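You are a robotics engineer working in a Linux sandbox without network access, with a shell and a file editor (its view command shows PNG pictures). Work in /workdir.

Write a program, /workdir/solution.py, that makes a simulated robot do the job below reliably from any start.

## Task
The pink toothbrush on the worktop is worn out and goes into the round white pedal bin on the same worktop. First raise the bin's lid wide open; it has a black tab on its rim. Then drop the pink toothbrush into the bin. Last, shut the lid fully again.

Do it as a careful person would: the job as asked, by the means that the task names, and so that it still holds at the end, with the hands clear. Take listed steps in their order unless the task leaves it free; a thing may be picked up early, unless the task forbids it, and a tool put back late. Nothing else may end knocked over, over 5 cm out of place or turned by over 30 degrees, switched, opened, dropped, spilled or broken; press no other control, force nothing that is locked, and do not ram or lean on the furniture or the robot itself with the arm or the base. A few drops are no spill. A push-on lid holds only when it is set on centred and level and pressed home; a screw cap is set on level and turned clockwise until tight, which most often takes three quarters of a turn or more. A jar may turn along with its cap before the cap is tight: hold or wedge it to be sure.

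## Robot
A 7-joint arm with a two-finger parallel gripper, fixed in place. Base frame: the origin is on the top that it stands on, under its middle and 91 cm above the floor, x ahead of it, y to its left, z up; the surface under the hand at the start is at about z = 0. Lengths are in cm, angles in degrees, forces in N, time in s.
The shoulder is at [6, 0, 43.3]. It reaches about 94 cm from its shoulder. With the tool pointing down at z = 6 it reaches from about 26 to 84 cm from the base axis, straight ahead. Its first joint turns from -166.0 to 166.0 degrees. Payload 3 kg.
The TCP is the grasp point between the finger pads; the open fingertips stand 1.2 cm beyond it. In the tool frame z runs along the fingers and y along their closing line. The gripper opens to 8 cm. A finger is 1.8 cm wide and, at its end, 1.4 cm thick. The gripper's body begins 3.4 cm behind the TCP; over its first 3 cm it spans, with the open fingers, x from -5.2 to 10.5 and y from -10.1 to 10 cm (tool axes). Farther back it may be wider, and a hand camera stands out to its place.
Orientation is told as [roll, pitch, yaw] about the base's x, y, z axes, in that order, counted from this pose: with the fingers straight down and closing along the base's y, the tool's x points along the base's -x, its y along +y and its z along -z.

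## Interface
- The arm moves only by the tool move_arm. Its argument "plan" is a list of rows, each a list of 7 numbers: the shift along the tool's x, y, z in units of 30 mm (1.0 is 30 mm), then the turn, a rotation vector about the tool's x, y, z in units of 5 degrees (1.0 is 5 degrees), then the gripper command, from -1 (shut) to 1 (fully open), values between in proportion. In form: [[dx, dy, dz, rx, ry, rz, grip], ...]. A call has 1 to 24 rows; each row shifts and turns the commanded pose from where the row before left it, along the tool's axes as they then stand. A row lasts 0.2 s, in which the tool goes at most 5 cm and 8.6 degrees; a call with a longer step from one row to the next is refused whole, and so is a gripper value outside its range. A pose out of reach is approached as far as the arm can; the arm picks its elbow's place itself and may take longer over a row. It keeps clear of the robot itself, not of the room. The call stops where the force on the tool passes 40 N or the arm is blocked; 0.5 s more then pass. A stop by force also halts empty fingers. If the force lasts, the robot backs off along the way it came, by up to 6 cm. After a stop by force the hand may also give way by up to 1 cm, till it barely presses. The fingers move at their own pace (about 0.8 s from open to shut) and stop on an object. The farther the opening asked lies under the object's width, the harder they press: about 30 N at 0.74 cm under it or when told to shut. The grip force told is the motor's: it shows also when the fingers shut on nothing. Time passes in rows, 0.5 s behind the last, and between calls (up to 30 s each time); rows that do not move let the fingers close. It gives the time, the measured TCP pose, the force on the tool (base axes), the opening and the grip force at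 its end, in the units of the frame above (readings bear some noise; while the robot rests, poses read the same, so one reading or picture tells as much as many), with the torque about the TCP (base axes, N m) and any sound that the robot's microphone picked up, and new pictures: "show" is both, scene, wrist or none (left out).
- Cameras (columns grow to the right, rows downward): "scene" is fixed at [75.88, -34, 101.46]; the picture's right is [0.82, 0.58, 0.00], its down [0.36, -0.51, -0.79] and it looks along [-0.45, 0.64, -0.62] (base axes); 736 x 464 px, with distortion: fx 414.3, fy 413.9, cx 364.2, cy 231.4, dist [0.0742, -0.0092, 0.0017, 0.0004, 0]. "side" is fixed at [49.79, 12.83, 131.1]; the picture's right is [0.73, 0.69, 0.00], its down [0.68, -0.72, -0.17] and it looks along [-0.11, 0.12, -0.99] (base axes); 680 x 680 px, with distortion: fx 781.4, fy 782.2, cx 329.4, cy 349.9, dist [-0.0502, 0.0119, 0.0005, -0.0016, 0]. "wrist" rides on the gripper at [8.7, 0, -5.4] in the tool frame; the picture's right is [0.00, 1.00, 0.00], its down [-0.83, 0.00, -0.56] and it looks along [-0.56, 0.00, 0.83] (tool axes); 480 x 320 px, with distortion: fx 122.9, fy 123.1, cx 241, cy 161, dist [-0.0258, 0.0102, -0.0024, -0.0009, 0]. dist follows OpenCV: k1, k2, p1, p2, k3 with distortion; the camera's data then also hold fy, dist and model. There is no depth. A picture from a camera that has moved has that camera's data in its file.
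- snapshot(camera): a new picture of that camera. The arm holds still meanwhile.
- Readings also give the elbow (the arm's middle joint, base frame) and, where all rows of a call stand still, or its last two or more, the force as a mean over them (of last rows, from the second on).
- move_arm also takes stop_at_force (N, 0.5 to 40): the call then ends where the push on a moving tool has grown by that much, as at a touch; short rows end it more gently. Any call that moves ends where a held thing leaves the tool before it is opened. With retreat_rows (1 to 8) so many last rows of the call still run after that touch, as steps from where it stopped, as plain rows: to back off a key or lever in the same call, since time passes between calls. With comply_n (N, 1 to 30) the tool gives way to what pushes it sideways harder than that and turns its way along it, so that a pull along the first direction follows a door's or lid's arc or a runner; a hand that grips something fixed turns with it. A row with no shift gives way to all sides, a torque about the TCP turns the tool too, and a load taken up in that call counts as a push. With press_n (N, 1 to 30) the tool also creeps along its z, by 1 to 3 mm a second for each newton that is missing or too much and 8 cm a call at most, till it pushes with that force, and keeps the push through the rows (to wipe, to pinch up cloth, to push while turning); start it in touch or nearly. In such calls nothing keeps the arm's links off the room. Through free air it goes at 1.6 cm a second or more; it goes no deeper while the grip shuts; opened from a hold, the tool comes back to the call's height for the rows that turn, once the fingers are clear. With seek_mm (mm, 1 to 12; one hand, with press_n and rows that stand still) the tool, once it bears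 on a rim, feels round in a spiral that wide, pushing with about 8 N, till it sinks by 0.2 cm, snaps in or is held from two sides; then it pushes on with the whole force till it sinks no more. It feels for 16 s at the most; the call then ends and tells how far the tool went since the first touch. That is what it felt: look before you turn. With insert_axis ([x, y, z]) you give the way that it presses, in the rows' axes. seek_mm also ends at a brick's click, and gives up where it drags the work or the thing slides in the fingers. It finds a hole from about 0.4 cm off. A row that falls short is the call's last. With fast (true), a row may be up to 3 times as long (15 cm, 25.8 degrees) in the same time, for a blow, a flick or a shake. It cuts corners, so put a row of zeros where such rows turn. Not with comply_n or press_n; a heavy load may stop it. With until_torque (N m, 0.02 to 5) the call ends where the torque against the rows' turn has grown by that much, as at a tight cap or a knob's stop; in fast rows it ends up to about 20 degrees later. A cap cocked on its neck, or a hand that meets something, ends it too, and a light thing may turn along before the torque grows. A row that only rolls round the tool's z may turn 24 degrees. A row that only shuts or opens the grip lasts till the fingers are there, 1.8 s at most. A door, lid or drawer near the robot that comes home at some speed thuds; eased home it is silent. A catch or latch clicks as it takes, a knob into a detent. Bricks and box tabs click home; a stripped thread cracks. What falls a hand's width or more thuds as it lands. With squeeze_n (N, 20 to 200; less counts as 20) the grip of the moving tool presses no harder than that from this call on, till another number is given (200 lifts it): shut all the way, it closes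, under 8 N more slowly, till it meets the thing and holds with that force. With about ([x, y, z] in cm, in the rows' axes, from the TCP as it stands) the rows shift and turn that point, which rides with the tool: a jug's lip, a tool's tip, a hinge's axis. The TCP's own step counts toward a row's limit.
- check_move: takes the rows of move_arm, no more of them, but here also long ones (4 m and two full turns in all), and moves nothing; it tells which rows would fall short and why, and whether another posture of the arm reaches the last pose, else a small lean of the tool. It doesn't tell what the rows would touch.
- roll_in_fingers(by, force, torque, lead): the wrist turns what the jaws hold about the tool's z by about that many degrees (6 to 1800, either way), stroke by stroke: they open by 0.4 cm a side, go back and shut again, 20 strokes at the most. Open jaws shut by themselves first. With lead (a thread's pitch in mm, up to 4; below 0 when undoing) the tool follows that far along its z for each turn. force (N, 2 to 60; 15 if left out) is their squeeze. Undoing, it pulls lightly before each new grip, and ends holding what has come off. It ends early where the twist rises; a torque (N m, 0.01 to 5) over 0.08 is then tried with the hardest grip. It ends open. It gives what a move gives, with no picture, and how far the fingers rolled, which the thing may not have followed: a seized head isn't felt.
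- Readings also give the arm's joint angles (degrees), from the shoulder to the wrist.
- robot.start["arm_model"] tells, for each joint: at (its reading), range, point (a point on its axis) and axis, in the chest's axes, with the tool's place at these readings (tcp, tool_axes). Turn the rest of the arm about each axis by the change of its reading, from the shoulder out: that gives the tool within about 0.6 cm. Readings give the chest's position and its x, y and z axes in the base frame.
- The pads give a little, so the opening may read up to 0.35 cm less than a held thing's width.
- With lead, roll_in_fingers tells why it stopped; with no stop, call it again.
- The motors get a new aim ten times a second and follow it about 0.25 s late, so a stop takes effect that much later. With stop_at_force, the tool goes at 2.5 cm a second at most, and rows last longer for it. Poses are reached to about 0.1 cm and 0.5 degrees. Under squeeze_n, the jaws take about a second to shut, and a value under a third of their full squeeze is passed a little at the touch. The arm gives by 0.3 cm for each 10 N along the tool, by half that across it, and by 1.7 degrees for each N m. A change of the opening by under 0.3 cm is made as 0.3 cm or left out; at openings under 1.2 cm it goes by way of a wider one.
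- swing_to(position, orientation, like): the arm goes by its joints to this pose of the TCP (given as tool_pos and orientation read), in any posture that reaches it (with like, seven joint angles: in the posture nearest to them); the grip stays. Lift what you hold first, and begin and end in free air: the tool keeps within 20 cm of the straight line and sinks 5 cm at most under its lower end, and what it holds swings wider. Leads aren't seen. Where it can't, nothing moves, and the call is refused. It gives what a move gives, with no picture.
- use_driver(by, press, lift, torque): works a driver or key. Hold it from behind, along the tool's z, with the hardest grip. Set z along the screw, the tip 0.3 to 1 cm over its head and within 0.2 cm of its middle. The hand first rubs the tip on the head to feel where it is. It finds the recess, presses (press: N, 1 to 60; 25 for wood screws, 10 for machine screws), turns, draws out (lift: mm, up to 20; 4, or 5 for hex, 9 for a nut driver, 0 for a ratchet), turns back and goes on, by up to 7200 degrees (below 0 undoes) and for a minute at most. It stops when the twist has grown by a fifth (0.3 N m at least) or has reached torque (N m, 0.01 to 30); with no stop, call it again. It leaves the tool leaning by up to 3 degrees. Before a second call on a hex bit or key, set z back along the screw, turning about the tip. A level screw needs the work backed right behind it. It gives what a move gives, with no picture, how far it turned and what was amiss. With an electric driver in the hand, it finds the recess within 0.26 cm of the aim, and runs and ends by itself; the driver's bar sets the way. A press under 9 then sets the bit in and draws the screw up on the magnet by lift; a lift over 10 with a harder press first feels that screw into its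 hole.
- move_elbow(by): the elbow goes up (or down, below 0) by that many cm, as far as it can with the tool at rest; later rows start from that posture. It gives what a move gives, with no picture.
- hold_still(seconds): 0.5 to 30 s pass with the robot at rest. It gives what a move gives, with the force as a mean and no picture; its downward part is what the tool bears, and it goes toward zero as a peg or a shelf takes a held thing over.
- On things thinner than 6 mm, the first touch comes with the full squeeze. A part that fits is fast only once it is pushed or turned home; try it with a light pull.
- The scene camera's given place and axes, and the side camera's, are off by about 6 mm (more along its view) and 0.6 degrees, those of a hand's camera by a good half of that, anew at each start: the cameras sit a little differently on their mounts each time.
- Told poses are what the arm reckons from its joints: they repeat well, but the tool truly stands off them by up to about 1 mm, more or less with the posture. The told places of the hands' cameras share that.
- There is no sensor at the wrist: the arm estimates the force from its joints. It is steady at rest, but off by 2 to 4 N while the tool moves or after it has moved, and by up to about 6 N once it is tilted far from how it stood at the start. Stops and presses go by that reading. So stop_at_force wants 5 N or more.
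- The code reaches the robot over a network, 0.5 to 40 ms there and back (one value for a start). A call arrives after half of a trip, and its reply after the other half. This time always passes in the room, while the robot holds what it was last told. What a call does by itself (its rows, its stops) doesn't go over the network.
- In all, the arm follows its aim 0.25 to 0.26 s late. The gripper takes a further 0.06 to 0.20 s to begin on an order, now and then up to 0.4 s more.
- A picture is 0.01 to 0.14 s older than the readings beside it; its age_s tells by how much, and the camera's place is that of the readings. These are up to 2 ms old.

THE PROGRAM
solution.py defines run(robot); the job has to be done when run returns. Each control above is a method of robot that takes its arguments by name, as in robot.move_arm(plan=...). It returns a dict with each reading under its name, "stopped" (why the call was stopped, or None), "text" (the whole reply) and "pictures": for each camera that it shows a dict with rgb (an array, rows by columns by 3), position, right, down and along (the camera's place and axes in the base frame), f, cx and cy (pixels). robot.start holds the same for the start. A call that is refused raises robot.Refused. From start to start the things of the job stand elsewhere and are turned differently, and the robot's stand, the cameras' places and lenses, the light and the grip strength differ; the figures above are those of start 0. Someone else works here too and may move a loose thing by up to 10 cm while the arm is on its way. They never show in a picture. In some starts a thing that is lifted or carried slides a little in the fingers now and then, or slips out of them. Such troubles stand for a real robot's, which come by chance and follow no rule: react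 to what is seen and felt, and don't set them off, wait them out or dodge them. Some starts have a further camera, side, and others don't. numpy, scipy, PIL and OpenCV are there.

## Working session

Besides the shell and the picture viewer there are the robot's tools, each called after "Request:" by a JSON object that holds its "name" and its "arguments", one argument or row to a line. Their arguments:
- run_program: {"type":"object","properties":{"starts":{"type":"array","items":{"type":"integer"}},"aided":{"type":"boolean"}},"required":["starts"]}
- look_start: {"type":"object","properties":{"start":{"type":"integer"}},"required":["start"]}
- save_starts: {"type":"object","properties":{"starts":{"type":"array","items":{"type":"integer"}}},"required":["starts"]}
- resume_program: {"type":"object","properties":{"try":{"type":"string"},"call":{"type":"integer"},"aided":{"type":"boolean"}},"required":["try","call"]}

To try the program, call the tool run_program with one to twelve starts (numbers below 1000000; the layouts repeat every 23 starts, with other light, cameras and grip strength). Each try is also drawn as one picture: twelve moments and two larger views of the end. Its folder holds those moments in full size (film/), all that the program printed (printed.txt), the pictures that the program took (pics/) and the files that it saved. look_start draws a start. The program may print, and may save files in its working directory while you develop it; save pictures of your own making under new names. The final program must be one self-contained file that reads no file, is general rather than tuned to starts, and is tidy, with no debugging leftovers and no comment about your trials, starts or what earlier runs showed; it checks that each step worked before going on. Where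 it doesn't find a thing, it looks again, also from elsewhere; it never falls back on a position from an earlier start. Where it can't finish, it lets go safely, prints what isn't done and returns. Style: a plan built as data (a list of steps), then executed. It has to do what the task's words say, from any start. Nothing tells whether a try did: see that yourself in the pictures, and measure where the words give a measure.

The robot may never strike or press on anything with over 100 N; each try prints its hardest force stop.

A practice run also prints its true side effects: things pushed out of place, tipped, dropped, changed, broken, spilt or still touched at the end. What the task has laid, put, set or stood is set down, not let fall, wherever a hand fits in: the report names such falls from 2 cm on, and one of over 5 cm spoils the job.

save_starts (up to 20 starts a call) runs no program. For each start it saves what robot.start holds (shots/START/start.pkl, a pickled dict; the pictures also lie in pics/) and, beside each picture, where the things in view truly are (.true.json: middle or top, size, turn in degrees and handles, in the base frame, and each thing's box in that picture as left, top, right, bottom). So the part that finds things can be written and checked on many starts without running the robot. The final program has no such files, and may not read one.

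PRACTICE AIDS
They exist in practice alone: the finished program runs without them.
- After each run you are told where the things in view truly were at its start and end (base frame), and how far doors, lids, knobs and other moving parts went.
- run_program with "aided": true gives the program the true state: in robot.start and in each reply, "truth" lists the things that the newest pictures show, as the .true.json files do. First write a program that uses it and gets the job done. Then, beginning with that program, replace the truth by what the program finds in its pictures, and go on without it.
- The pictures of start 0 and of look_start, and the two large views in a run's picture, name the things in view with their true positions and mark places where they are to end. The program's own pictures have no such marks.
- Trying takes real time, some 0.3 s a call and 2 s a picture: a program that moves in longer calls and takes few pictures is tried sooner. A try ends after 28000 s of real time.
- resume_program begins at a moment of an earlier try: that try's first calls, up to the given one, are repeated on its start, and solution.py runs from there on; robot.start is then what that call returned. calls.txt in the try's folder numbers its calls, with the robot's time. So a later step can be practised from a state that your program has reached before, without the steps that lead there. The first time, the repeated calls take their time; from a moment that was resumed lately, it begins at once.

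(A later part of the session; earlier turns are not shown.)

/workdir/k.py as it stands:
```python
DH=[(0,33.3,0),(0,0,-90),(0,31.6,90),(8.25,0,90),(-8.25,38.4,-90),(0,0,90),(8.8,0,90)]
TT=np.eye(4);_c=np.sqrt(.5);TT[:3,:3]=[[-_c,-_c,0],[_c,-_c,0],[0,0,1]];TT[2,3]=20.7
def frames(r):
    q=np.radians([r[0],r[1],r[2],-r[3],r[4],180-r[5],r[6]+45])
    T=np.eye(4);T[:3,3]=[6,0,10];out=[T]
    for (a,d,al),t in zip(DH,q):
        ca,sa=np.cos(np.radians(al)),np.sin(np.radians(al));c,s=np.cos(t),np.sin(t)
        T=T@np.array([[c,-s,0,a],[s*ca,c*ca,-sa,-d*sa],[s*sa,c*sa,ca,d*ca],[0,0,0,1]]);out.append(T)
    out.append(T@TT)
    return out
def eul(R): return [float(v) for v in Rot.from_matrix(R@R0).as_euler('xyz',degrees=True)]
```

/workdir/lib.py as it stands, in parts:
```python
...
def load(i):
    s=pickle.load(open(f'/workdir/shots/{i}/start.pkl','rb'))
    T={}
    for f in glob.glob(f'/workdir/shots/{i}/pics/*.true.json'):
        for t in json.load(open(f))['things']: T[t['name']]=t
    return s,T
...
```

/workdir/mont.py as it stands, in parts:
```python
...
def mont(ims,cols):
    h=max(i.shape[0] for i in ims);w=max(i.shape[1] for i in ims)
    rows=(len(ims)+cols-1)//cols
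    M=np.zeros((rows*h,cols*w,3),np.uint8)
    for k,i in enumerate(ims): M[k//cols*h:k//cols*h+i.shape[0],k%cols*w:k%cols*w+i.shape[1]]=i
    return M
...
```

```bash
cd /workdir; cat tab.py; python tab.py; cat ikfit.py; cat e5.py; ls runs; ls shots/0 shots/0/pics; cat shots/0/pics/*scene.true.json
```

```text
import pickle,json,glob,numpy as np
for i in range(40):
    s=pickle.load(open(f'shots/{i}/start.pkl','rb'))
    T={}
    for f in glob.glob(f'shots/{i}/pics/*.true.json'):
        for t in json.load(open(f))['things']: T[t['name']]=t
    l=T.get('pedal bin lid');b=T.get('pedal bin');t=T.get('toothbrush')
    print(i,list(s['pictures']),s['tool_pos'],s['orientation'],'scene',s['pictures']['scene']['position'], [k for k in T if k not in('pedal bin lid','pedal bin','toothbrush')])
    print('    bin',b['centre'],b['size'],b['yaw'],'lid',l['centre'],l['handles'],l['pivot'],l['shut_open'],l['now'])
    print('    tb',t and (t['centre'],t['size'],t['yaw'],t['handles'],t['foot_top_z']))
0 ['scene', 'wrist', 'side'] [35.47, 24.43, 72.28] [0.0, 0.0, -0.1] scene [ 75.88 -34.   101.46] []
    bin [49.8, 28.1, 17.3] [25.0, 25.0, 34.5] -85.0 lid [49.7, 28.1, 36.3] [[36.2, 26.9, 35.1]] [62.2, 29.2, 34.9] [0.0, 94.0] -0.0
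    tb ([27.3, 9.9, 0.8], [19.0, 1.5, 1.7], -78.0, [[26.5, 13.6, 0.4]], [0.0, 1.7])
1 ['scene', 'wrist', 'side'] [32.35, -19.04, 73.74] [-0.1, -0.1, 0.0] scene [ 12.97 -91.57 131.61] []
    bin [58.4, -16.4, 17.3] [25.0, 25.0, 34.5] -161.0 lid [58.4, -16.3, 36.3] [[54.0, -3.4, 35.1]] [62.4, -28.3, 34.9] [0.0, 94.0] -0.0
    tb ([33.2, -2.0, 0.8], [19.0, 1.5, 1.7], 76.0, [[32.4, -5.7, 0.4]], [0.0, 1.7])
2 ['scene', 'wrist', 'side'] [0.22, -39.96, 73.22] [-0.1, -0.1, -0.3] scene [-29.92 -72.98 108.06] []
    bin [33.6, -48.9, 17.3] [25.0, 25.0, 34.5] 135.0 lid [33.7, -48.8, 36.3] [[43.3, -39.3, 35.1]] [24.7, -57.7, 34.9] [0.0, 94.0] -0.0
    tb ([11.6, -19.1, 0.8], [19.0, 1.5, 1.7], 168.0, [[15.3, -19.9, 0.4]], [0.0, 1.7])
3 ['scene', 'wrist', 'side'] [34.28, -22.56, 79.59] [0.0, 0.0, 0.0] scene [ 54.82 -65.78 118.24] []
    bin [53.1, -19.2, 17.3] [25.0, 25.0, 34.5] -64.0 lid [53.0, -19.2, 36.3] [[40.8, -25.2, 35.1]] [64.3, -13.7, 34.9] [0.0, 94.0] -0.0
    tb ([16.6, -16.1, 0.8], [19.0, 1.5, 1.7], 163.0, [[20.2, -17.2, 0.4]], [0.0, 1.7])
4 ['scene', 'wrist', 'side'] [16.89, -44.44, 72.66] [0.0, 0.0, -0.1] scene [ 63.92 -58.02 116.88] []
    bin [47.4, -17.4, 17.3] [25.0, 25.0, 34.5] -46.0 lid [47.3, -17.5, 36.3] [[37.5, -26.9, 35.1]] [56.4, -8.7, 34.9] [0.0, 94.0] -0.0
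    tb ([4.7, -26.0, 0.8], [19.0, 1.5, 1.7], 73.0, [[3.6, -29.7, 0.4]], [0.0, 1.7])
5 ['scene', 'wrist', 'side'] [33.24, -4.95, 77.9] [0.0, 0.0, 0.0] scene [  5.44 -88.65 102.26] []
    bin [39.3, -18.8, 17.3] [25.0, 25.0, 34.5] 67.0 lid [39.4, -18.9, 36.3] [[51.9, -24.3, 35.1]] [27.8, -13.9, 34.9] [0.0, 94.0] -0.0
    tb ([1.6, -26.4, 0.8], [19.0, 1.5, 1.7], 29.0, [[-1.7, -28.2, 0.4]], [0.0, 1.7])
6 ['scene', 'wrist', 'side'] [43.3, 18.83, 77.99] [0.0, 0.0, 0.0] scene [ 78.68 -10.43 119.74] []
    bin [42.1, 19.7, 17.3] [25.0, 25.0, 34.5] -88.0 lid [42.0, 19.7, 36.3] [[28.4, 19.3, 35.1]] [54.6, 20.1, 34.9] [0.0, 94.0] -0.0
    tb ([13.0, -21.6, 0.8], [19.0, 1.5, 1.7], -15.0, [[9.3, -20.6, 0.4]], [0.0, 1.7])
7 ['scene', 'wrist', 'side'] [-2.45, -33.5, 81.77] [0.0, 0.0, 0.0] scene [-56.23 -63.55 140.56] []
    bin [17.1, -46.1, 17.3] [25.0, 25.0, 34.5] -67.0 lid [17.0, -46.1, 36.3] [[4.5, -51.5, 35.1]] [28.6, -41.2, 34.9] [0.0, 94.0] -0.0
    tb ([4.3, -25.9, 0.8], [19.0, 1.5, 1.7], -178.0, [[8.1, -25.7, 0.4]], [0.0, 1.7])
8 ['scene', 'wrist', 'side'] [38.58, -14.01, 75.95] [0.0, 0.0, 0.0] scene [-48.12 -71.19  91.98] []
    bin [36.8, -47.6, 17.3] [25.0, 25.0, 34.5] -25.0 lid [36.8, -47.7, 36.3] [[31.0, -60.0, 35.1]] [42.1, -36.3, 34.9] [0.0, 94.0] -0.0
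    tb ([10.3, -18.4, 0.8], [19.0, 1.5, 1.7], 98.0, [[10.9, -22.2, 0.4]], [0.0, 1.7])
9 ['scene', 'wrist', 'side'] [47.16, -11.36, 75.36] [0.0, 0.0, 0.0] scene [-15.98 -78.83  93.75] []
    bin [58.6, -16.6, 17.3] [25.0, 25.0, 34.5] -61.0 lid [58.5, -16.7, 36.3] [[46.6, -23.2, 35.1]] [69.6, -10.6, 34.9] [0.0, 94.0] -0.0
    tb ([20.9, -35.7, 0.8], [19.0, 1.5, 1.7], -82.0, [[20.3, -32.0, 0.4]], [0.0, 1.7])
10 ['scene', 'wrist', 'side'] [6.98, 32.87, 82.01] [0.0, 0.0, 0.0] scene [ 63.51 -86.03 114.04] []
    bin [32.3, 37.8, 17.3] [25.0, 25.0, 34.5] -156.0 lid [32.3, 37.9, 36.3] [[26.7, 50.3, 35.1]] [37.5, 26.4, 34.9] [0.0, 94.0] -0.0
    tb ([24.6, -8.6, 0.8], [19.0, 1.5, 1.7], -151.0, [[27.9, -6.8, 0.4]], [0.0, 1.7])
11 ['scene', 'wrist', 'side'] [40.86, 3.67, 78.59] [0.1, 0.0, 0.0] scene [-46.22 -59.36  88.76] []
    bin [47.0, -25.0, 17.3] [25.0, 25.0, 34.5] -154.0 lid [47.0, -24.9, 36.3] [[41.0, -12.7, 35.1]] [52.5, -36.2, 34.9] [0.0, 94.0] -0.0
    tb ([7.6, -32.8, 0.8], [19.0, 1.5, 1.7], 141.0, [[10.6, -35.2, 0.4]], [0.0, 1.7])
12 ['scene', 'wrist', 'side'] [21.45, -32.41, 80.47] [0.0, 0.0, 0.0] scene [ 31.79 -78.15 109.59] []
    bin [47.6, -8.3, 17.3] [25.0, 25.0, 34.5] -102.0 lid [47.5, -8.3, 36.3] [[34.2, -5.3, 35.1]] [59.8, -11.0, 34.9] [0.0, 94.0] -0.0
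    tb ([27.2, -33.2, 0.8], [19.0, 1.5, 1.7], 128.0, [[29.6, -36.2, 0.4]], [0.0, 1.7])
13 ['scene', 'wrist', 'side'] [33.95, 1.49, 66.63] [0.0, 0.0, 0.0] scene [-17.72 -59.13 119.43] []
    bin [46.2, -20.7, 17.3] [25.0, 25.0, 34.5] -178.0 lid [46.2, -20.6, 36.3] [[45.6, -7.0, 35.1]] [46.7, -33.2, 34.9] [0.0, 94.0] -0.0
    tb ([2.4, -28.7, 0.8], [19.0, 1.5, 1.7], -123.0, [[4.5, -25.5, 0.4]], [0.0, 1.7])
14 ['scene', 'wrist', 'side'] [23.75, -23.78, 82.86] [0.0, 0.0, 0.0] scene [   0.9  -107.08  132.28] []
    bin [49.4, -19.9, 17.3] [25.0, 25.0, 34.5] -147.0 lid [49.4, -19.8, 36.3] [[41.9, -8.4, 35.1]] [56.2, -30.4, 34.9] [0.0, 94.0] -0.0
    tb ([10.5, -28.7, 0.8], [19.0, 1.5, 1.7], -6.0, [[6.7, -28.3, 0.4]], [0.0, 1.7])
15 ['scene', 'wrist', 'side'] [26.53, -41.34, 74.92] [0.1, 0.0, 0.0] scene [ 12.91 -91.8  103.28] []
    bin [38.5, -35.0, 17.3] [25.0, 25.0, 34.5] -142.0 lid [38.5, -34.9, 36.3] [[30.1, -24.2, 35.1]] [46.3, -44.8, 34.9] [0.0, 94.0] -0.0
    tb ([2.3, -23.3, 0.8], [19.0, 1.5, 1.7], -72.0, [[1.2, -19.7, 0.4]], [0.0, 1.7])
16 ['scene', 'wrist', 'side'] [36.41, -18.81, 78.89] [-0.1, 0.0, -0.1] scene [ 41.94 -67.57 118.77] []
    bin [41.4, -25.5, 17.3] [25.0, 25.0, 34.5] -44.0 lid [41.3, -25.6, 36.3] [[31.9, -35.4, 35.1]] [50.0, -16.5, 34.9] [0.0, 94.0] -0.0
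    tb ([-0.8, -22.6, 0.8], [19.0, 1.5, 1.7], 156.0, [[2.7, -24.1, 0.4]], [0.0, 1.7])
17 ['scene', 'wrist', 'side'] [21.2, -35.14, 77.51] [0.0, 0.1, 0.0] scene [ 35.8  -86.92 101.93] []
    bin [42.5, -22.3, 17.3] [25.0, 25.0, 34.5] -40.0 lid [42.4, -22.4, 36.3] [[33.6, -32.7, 35.1]] [50.6, -12.7, 34.9] [0.0, 94.0] -0.0
    tb ([4.2, -24.5, 0.8], [19.0, 1.5, 1.7], -177.0, [[8.0, -24.3, 0.4]], [0.0, 1.7])
18 ['scene', 'wrist', 'side'] [33.55, 1.53, 77.37] [0.0, -0.1, 0.0] scene [-35.62 -29.19 117.13] []
    bin [38.2, -17.0, 17.3] [25.0, 25.0, 34.5] -47.0 lid [38.1, -17.1, 36.3] [[28.1, -26.3, 35.1]] [47.4, -8.5, 34.9] [0.0, 94.0] -0.0
    tb ([19.2, -46.2, 0.8], [19.0, 1.5, 1.7], 159.0, [[22.7, -47.5, 0.4]], [0.0, 1.7])
19 ['scene', 'wrist', 'side'] [39.8, -24.8, 74.3] [0.0, 0.1, -0.2] scene [ 61.49 -55.03 116.6 ] []
    bin [54.8, -10.3, 17.3] [25.0, 25.0, 34.5] -91.0 lid [54.7, -10.3, 36.3] [[41.1, -10.0, 35.1]] [67.3, -10.5, 34.9] [0.0, 94.0] -0.0
    tb ([28.9, 1.6, 0.8], [19.0, 1.5, 1.7], 96.0, [[29.3, -2.2, 0.4]], [0.0, 1.7])
20 ['scene', 'wrist', 'side'] [25.06, -32.51, 80.54] [-0.1, -0.1, 0.0] scene [-42.75 -76.9   92.58] []
    bin [29.5, -48.0, 17.3] [25.0, 25.0, 34.5] -114.0 lid [29.4, -48.0, 36.3] [[17.0, -42.5, 35.1]] [40.9, -53.0, 34.9] [0.0, 94.0] -0.0
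    tb ([7.2, -22.1, 0.8], [19.0, 1.5, 1.7], 10.0, [[3.5, -22.8, 0.4]], [0.0, 1.7])
21 ['scene', 'wrist', 'side'] [40.8, -16.35, 77.14] [0.0, 0.0, 0.1] scene [ 68.02 -54.54 108.32] []
    bin [48.8, 17.0, 17.3] [25.0, 25.0, 34.5] 12.0 lid [48.8, 16.9, 36.3] [[51.7, 3.6, 35.1]] [46.1, 29.2, 34.9] [0.0, 94.0] -0.0
    tb ([0.8, -20.8, 0.8], [19.0, 1.5, 1.7], 45.0, [[-1.9, -23.5, 0.4]], [0.0, 1.7])
22 ['scene', 'wrist', 'side'] [7.4, -32.78, 81.84] [0.0, 0.0, -0.1] scene [-16.03 -87.63 105.99] []
    bin [35.2, -51.7, 17.3] [25.0, 25.0, 34.5] -71.0 lid [35.1, -51.7, 36.3] [[22.2, -56.1, 35.1]] [47.0, -47.7, 34.9] [0.0, 94.0] -0.0
    tb ([12.1, -21.8, 0.8], [19.0, 1.5, 1.7], -169.0, [[15.8, -21.1, 0.4]], [0.0, 1.7])
23 ['scene', 'wrist', 'side'] [47.5, 9.81, 77.27] [0.0, 0.0, 0.1] scene [ 81.56 -27.74 102.59] []
    bin [49.8, 28.1, 17.3] [25.0, 25.0, 34.5] -85.0 lid [49.7, 28.1, 36.3] [[36.1, 26.9, 35.1]] [62.2, 29.3, 34.9] [0.0, 94.0] -0.0
    tb ([27.3, 9.9, 0.8], [19.0, 1.5, 1.7], -78.0, [[26.5, 13.6, 0.4]], [0.0, 1.7])
24 ['scene', 'wrist', 'side'] [48.49, 2.09, 72.53] [0.0, 0.1, -0.1] scene [ 32.79 -74.04 104.34] []
    bin [58.4, -16.4, 17.3] [25.0, 25.0, 34.5] -161.0 lid [58.4, -16.3, 36.3] [[54.0, -3.4, 35.1]] [62.4, -28.3, 34.9] [0.0, 94.0] -0.0
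    tb ([33.2, -2.0, 0.8], [19.0, 1.5, 1.7], 76.0, [[32.4, -5.7, 0.4]], [0.0, 1.7])
25 ['scene', 'wrist', 'side'] [8.77, -42.04, 74.19] [-0.1, 0.0, -0.1] scene [ 10.88 -85.56 119.36] []
    bin [33.6, -48.9, 17.3] [25.0, 25.0, 34.5] 135.0 lid [33.7, -48.8, 36.3] [[43.3, -39.3, 35.1]] [24.7, -57.7, 34.9] [0.0, 94.0] -0.0
    tb ([11.6, -19.1, 0.8], [19.0, 1.5, 1.7], 168.0, [[15.3, -19.9, 0.4]], [0.0, 1.7])
26 ['scene', 'wrist', 'side'] [33.78, -23.32, 79.9] [0.0, 0.0, 0.0] scene [ 20.77 -79.83 107.35] []
    bin [53.1, -19.2, 17.3] [25.0, 25.0, 34.5] -64.0 lid [53.0, -19.2, 36.3] [[40.8, -25.2, 35.1]] [64.3, -13.7, 34.9] [0.0, 94.0] -0.0
    tb ([16.6, -16.1, 0.8], [19.0, 1.5, 1.7], 163.0, [[20.2, -17.2, 0.4]], [0.0, 1.7])
27 ['scene', 'wrist', 'side'] [11.9, -39.31, 78.29] [0.0, 0.0, 0.0] scene [-17.34 -81.77  96.8 ] []
    bin [47.4, -17.4, 17.3] [25.0, 25.0, 34.5] -46.0 lid [47.3, -17.5, 36.3] [[37.5, -26.9, 35.1]] [56.4, -8.8, 34.9] [0.0, 94.0] -0.0
    tb ([4.7, -26.0, 0.8], [19.0, 1.5, 1.7], 73.0, [[3.6, -29.7, 0.4]], [0.0, 1.7])
28 ['scene', 'wrist', 'side'] [49.53, -27.15, 66.67] [0.0, 0.0, 0.0] scene [ -2.97 -76.25 112.32] []
    bin [39.3, -18.8, 17.3] [25.0, 25.0, 34.5] 67.0 lid [39.4, -18.9, 36.3] [[51.9, -24.3, 35.1]] [27.8, -13.8, 34.9] [0.0, 94.0] -0.0
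    tb ([1.6, -26.4, 0.8], [19.0, 1.5, 1.7], 29.0, [[-1.7, -28.3, 0.4]], [0.0, 1.7])
29 ['scene', 'wrist', 'side'] [56.69, -7.94, 66.62] [0.0, 0.0, 0.0] scene [ 26.48 -59.13 118.  ] []
    bin [42.1, 19.7, 17.3] [25.0, 25.0, 34.5] -88.0 lid [42.0, 19.7, 36.3] [[28.4, 19.3, 35.1]] [54.6, 20.0, 34.9] [0.0, 94.0] -0.0
    tb ([13.0, -21.6, 0.8], [19.0, 1.5, 1.7], -15.0, [[9.3, -20.6, 0.4]], [0.0, 1.7])
30 ['scene', 'wrist', 'side'] [-9.9, -32.16, 80.7] [0.0, 0.0, 0.0] scene [-30.16 -86.59  98.67] []
    bin [17.1, -46.1, 17.3] [25.0, 25.0, 34.5] -67.0 lid [17.0, -46.1, 36.3] [[4.5, -51.5, 35.1]] [28.6, -41.2, 34.9] [0.0, 94.0] -0.0
    tb ([4.3, -25.9, 0.8], [19.0, 1.5, 1.7], -178.0, [[8.1, -25.7, 0.4]], [0.0, 1.7])
31 ['scene', 'wrist', 'side'] [4.11, -38.56, 80.14] [0.0, 0.0, 0.0] scene [ 11.88 -85.54 121.92] []
    bin [36.8, -47.6, 17.3] [25.0, 25.0, 34.5] -25.0 lid [36.8, -47.7, 36.3] [[31.0, -60.0, 35.1]] [42.1, -36.3, 34.9] [0.0, 94.0] -0.0
    tb ([10.3, -18.4, 0.8], [19.0, 1.5, 1.7], 98.0, [[10.9, -22.2, 0.4]], [0.0, 1.7])
32 ['scene', 'wrist', 'side'] [40.5, 6.31, 77.24] [0.0, 0.0, 0.2] scene [  3.09 -64.28 119.07] []
    bin [58.6, -16.6, 17.3] [25.0, 25.0, 34.5] -61.0 lid [58.5, -16.7, 36.3] [[46.6, -23.2, 35.1]] [69.6, -10.6, 34.9] [0.0, 94.0] -0.0
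    tb ([20.9, -35.7, 0.8], [19.0, 1.5, 1.7], -82.0, [[20.3, -32.0, 0.4]], [0.0, 1.7])
33 ['scene', 'wrist', 'side'] [28.85, 29.25, 78.87] [0.0, 0.0, -0.1] scene [ 77.25  35.7  119.2 ] []
    bin [32.3, 37.8, 17.3] [25.0, 25.0, 34.5] -156.0 lid [32.3, 37.9, 36.3] [[26.7, 50.3, 35.1]] [37.5, 26.4, 34.9] [0.0, 94.0] -0.0
    tb ([24.6, -8.6, 0.8], [19.0, 1.5, 1.7], -151.0, [[27.9, -6.8, 0.4]], [0.0, 1.7])
34 ['scene', 'wrist', 'side'] [33.17, 5.49, 75.66] [0.1, -0.1, -0.1] scene [-14.81 -80.8  104.21] []
    bin [47.0, -25.0, 17.3] [25.0, 25.0, 34.5] -154.0 lid [47.0, -24.9, 36.3] [[41.0, -12.7, 35.1]] [52.5, -36.2, 34.9] [0.0, 94.0] -0.0
    tb ([7.6, -32.8, 0.8], [19.0, 1.5, 1.7], 141.0, [[10.6, -35.2, 0.4]], [0.0, 1.7])
35 ['scene', 'wrist', 'side'] [43.36, 5.64, 73.77] [0.0, 0.0, 0.0] scene [-17.58 -47.98 114.24] []
    bin [47.6, -8.3, 17.3] [25.0, 25.0, 34.5] -103.0 lid [47.5, -8.3, 36.3] [[34.2, -5.3, 35.1]] [59.8, -11.0, 34.9] [0.0, 94.0] -0.0
    tb ([27.2, -33.2, 0.8], [19.0, 1.5, 1.7], 128.0, [[29.5, -36.2, 0.4]], [0.0, 1.7])
36 ['scene', 'wrist', 'side'] [25.57, -31.53, 73.89] [0.0, 0.1, 0.0] scene [ 31.04 -90.22 107.75] []
    bin [46.2, -20.7, 17.3] [25.0, 25.0, 34.5] -178.0 lid [46.2, -20.6, 36.3] [[45.6, -7.0, 35.1]] [46.7, -33.2, 34.9] [0.0, 94.0] -0.0
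    tb ([2.4, -28.7, 0.8], [19.0, 1.5, 1.7], -123.0, [[4.5, -25.5, 0.4]], [0.0, 1.7])
37 ['scene', 'wrist', 'side'] [28.82, -17.32, 82.65] [0.0, 0.0, 0.0] scene [ 28.12 -87.31 106.9 ] []
    bin [49.4, -19.9, 17.3] [25.0, 25.0, 34.5] -147.0 lid [49.4, -19.8, 36.3] [[41.9, -8.4, 35.1]] [56.3, -30.3, 34.9] [0.0, 94.0] -0.0
    tb ([10.5, -28.7, 0.8], [19.0, 1.5, 1.7], -6.0, [[6.7, -28.3, 0.4]], [0.0, 1.7])
38 ['scene', 'wrist', 'side'] [2.31, -40.99, 78.85] [0.0, 0.0, 0.1] scene [ 64.88 -52.34 117.46] []
    bin [38.5, -35.0, 17.3] [25.0, 25.0, 34.5] -142.0 lid [38.5, -34.9, 36.3] [[30.1, -24.2, 35.1]] [46.3, -44.8, 34.9] [0.0, 94.0] -0.0
    tb ([2.3, -23.3, 0.8], [19.0, 1.5, 1.7], -72.0, [[1.2, -19.7, 0.4]], [0.0, 1.7])
39 ['scene', 'wrist', 'side'] [32.19, -33.37, 77.22] [-0.1, 0.0, 0.0] scene [-24.69 -95.32 135.35] []
    bin [41.4, -25.5, 17.3] [25.0, 25.0, 34.5] -44.0 lid [41.3, -25.6, 36.3] [[31.9, -35.4, 35.1]] [50.0, -16.5, 34.9] [0.0, 94.0] -0.0
    tb ([-0.8, -22.6, 0.8], [19.0, 1.5, 1.7], 156.0, [[2.7, -24.1, 0.4]], [0.0, 1.7])
exec(open('base.py').read());exec(open('k.py').read())
np.set_printoptions(precision=1,suppress=True,linewidth=200)
SG=np.array([1,1,1,-1,1,-1,1])
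def jac(q):
    F=frames(q);p=F[-1][:3,3]
    return F[-1],np.array([np.r_[np.cross(F[k+1][:3,2],p-F[k+1][:3,3])/100,F[k+1][:3,2]]*SG[k] for k in range(7)]).T
def follow(q,rr,W):
    T=frames(q)[-1].copy();q=np.array(q,float)
    for r in rr:
        T[:3,3]+=T[:3,:3]@np.array(r[:3])*3;T[:3,:3]=T[:3,:3]@Rot.from_rotvec(np.radians(np.array(r[3:6])*5)).as_matrix()
        for it in range(4):
            C,J=jac(q);e=np.r_[(T[:3,3]-C[:3,3])/100,Rot.from_matrix(T[:3,:3]@C[:3,:3].T).as_rotvec()]
            q+=np.degrees(W*(J.T@np.linalg.solve((J*W)@J.T+1e-6*np.eye(6),e)))
    return q
for q0,rr,q1 in pickle.load(open('runs/005_start7/iklog.pkl','rb')):
    print(np.array(q1)-q0,'  err',follow(q0,rr,np.ones(7))-q1)
def run(robot):
    b=B(robot);T=things(robot.start['truth'])
    c=np.array(T['pedal bin']['centre']);c[2]=0
    z=np.array([0,0,-1.])
    b.grip(-1)
    def st():
        T=things(b.truth())['pedal bin'];print('   BIN',T['centre'],T['yaw'],T['tilt'],T['foot_top_z'])
    d=np.array([np.cos(-.8),np.sin(-.8),0])
    for h in (31,22):
        zz=d*np.sin(np.radians(55))+z*np.cos(np.radians(55));y=np.cross([0,0,1.],d);Rw=np.c_[np.cross(y,zz),y,zz]
        p=c-d*15+[0,0,h]
        b.go([(p-d*2+[0,0,48-h],Rw),(p,Rw)],show='scene')
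        for k in range(7):
            b.go([(p+d*0.5*(k+1),Rw)],'push',step=.25);st()
        b.go([(p,Rw)],step=.5);st()
        c=np.array(things(b.truth())['pedal bin']['centre']);c[2]=0
003_start19
004_start19
005_start7
009_start19
010_start19
shots/0:
pics
start.pkl

shots/0/pics:
000_scene.json
000_scene.png
000_scene.true.json
000_side.json
000_side.png
000_side.true.json
000_wrist.json
000_wrist.png
000_wrist.true.json
{"time_s": 0.0, "things": [{"name": "pedal bin lid", "centre": [49.7, 28.1, 36.3], "handles": [[36.2, 26.9, 35.1]], "moves": "turns", "axis": [-0.09, 1.0, 0.0], "pivot": [62.2, 29.2, 34.9], "now": -0.0, "shut_open": [0.0, 94.0], "box": [368, 244, 489, 328]}, {"name": "toothbrush", "centre": [27.3, 9.9, 0.8], "size": [19.0, 1.5, 1.7], "yaw": -78.0, "tilt": 0, "foot_top_z": [0.0, 1.7], "handles": [[26.5, 13.6, 0.4]], "box": [291, 350, 329, 410]}, {"name": "pedal bin", "centre": [49.8, 28.1, 17.3], "size": [25.0, 25.0, 34.5], "yaw": -85.0, "tilt": 0, "foot_top_z": [0.0, 34.5], "box": [371, 289, 493, 419]}]}
```

```bash
cd /workdir; cat mont.py; python -c "
from lib import *
ims=[]
for i in (0,2,8,13):
    s,T=load(i)
    ims.append(s['pictures']['scene']['rgb'][:,:,::-1].copy())
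cv2.imwrite('/tmp/a.png',mont(ims,2))
ims=[]
for i in (0,2,8,13,5,21):
    s,T=load(i)
    ims.append(s['pictures']['wrist']['rgb'][:,:,::-1].copy())
cv2.imwrite('/tmp/b.png',mont(ims,3))
"
```

```text
import pickle,cv2,numpy as np,sys
def mont(ims,cols):
    h=max(i.shape[0] for i in ims);w=max(i.shape[1] for i in ims)
    rows=(len(ims)+cols-1)//cols
    M=np.zeros((rows*h,cols*w,3),np.uint8)
    for k,i in enumerate(ims): M[k//cols*h:k//cols*h+i.shape[0],k%cols*w:k%cols*w+i.shape[1]]=i
    return M
if __name__=='__main__':
  for g in range(4):
    ims=[]
    for i in range(g*6,g*6+6):
        s=pickle.load(open(f'shots/{i}/start.pkl','rb'))
        im=s['pictures']['scene']['rgb'][:,:,::-1].copy()
        cv2.putText(im,str(i),(10,30),0,1,(0,0,255),2)
        ims.append(im)
    cv2.imwrite(f'/tmp/m{g}.png',mont(ims,2))
```

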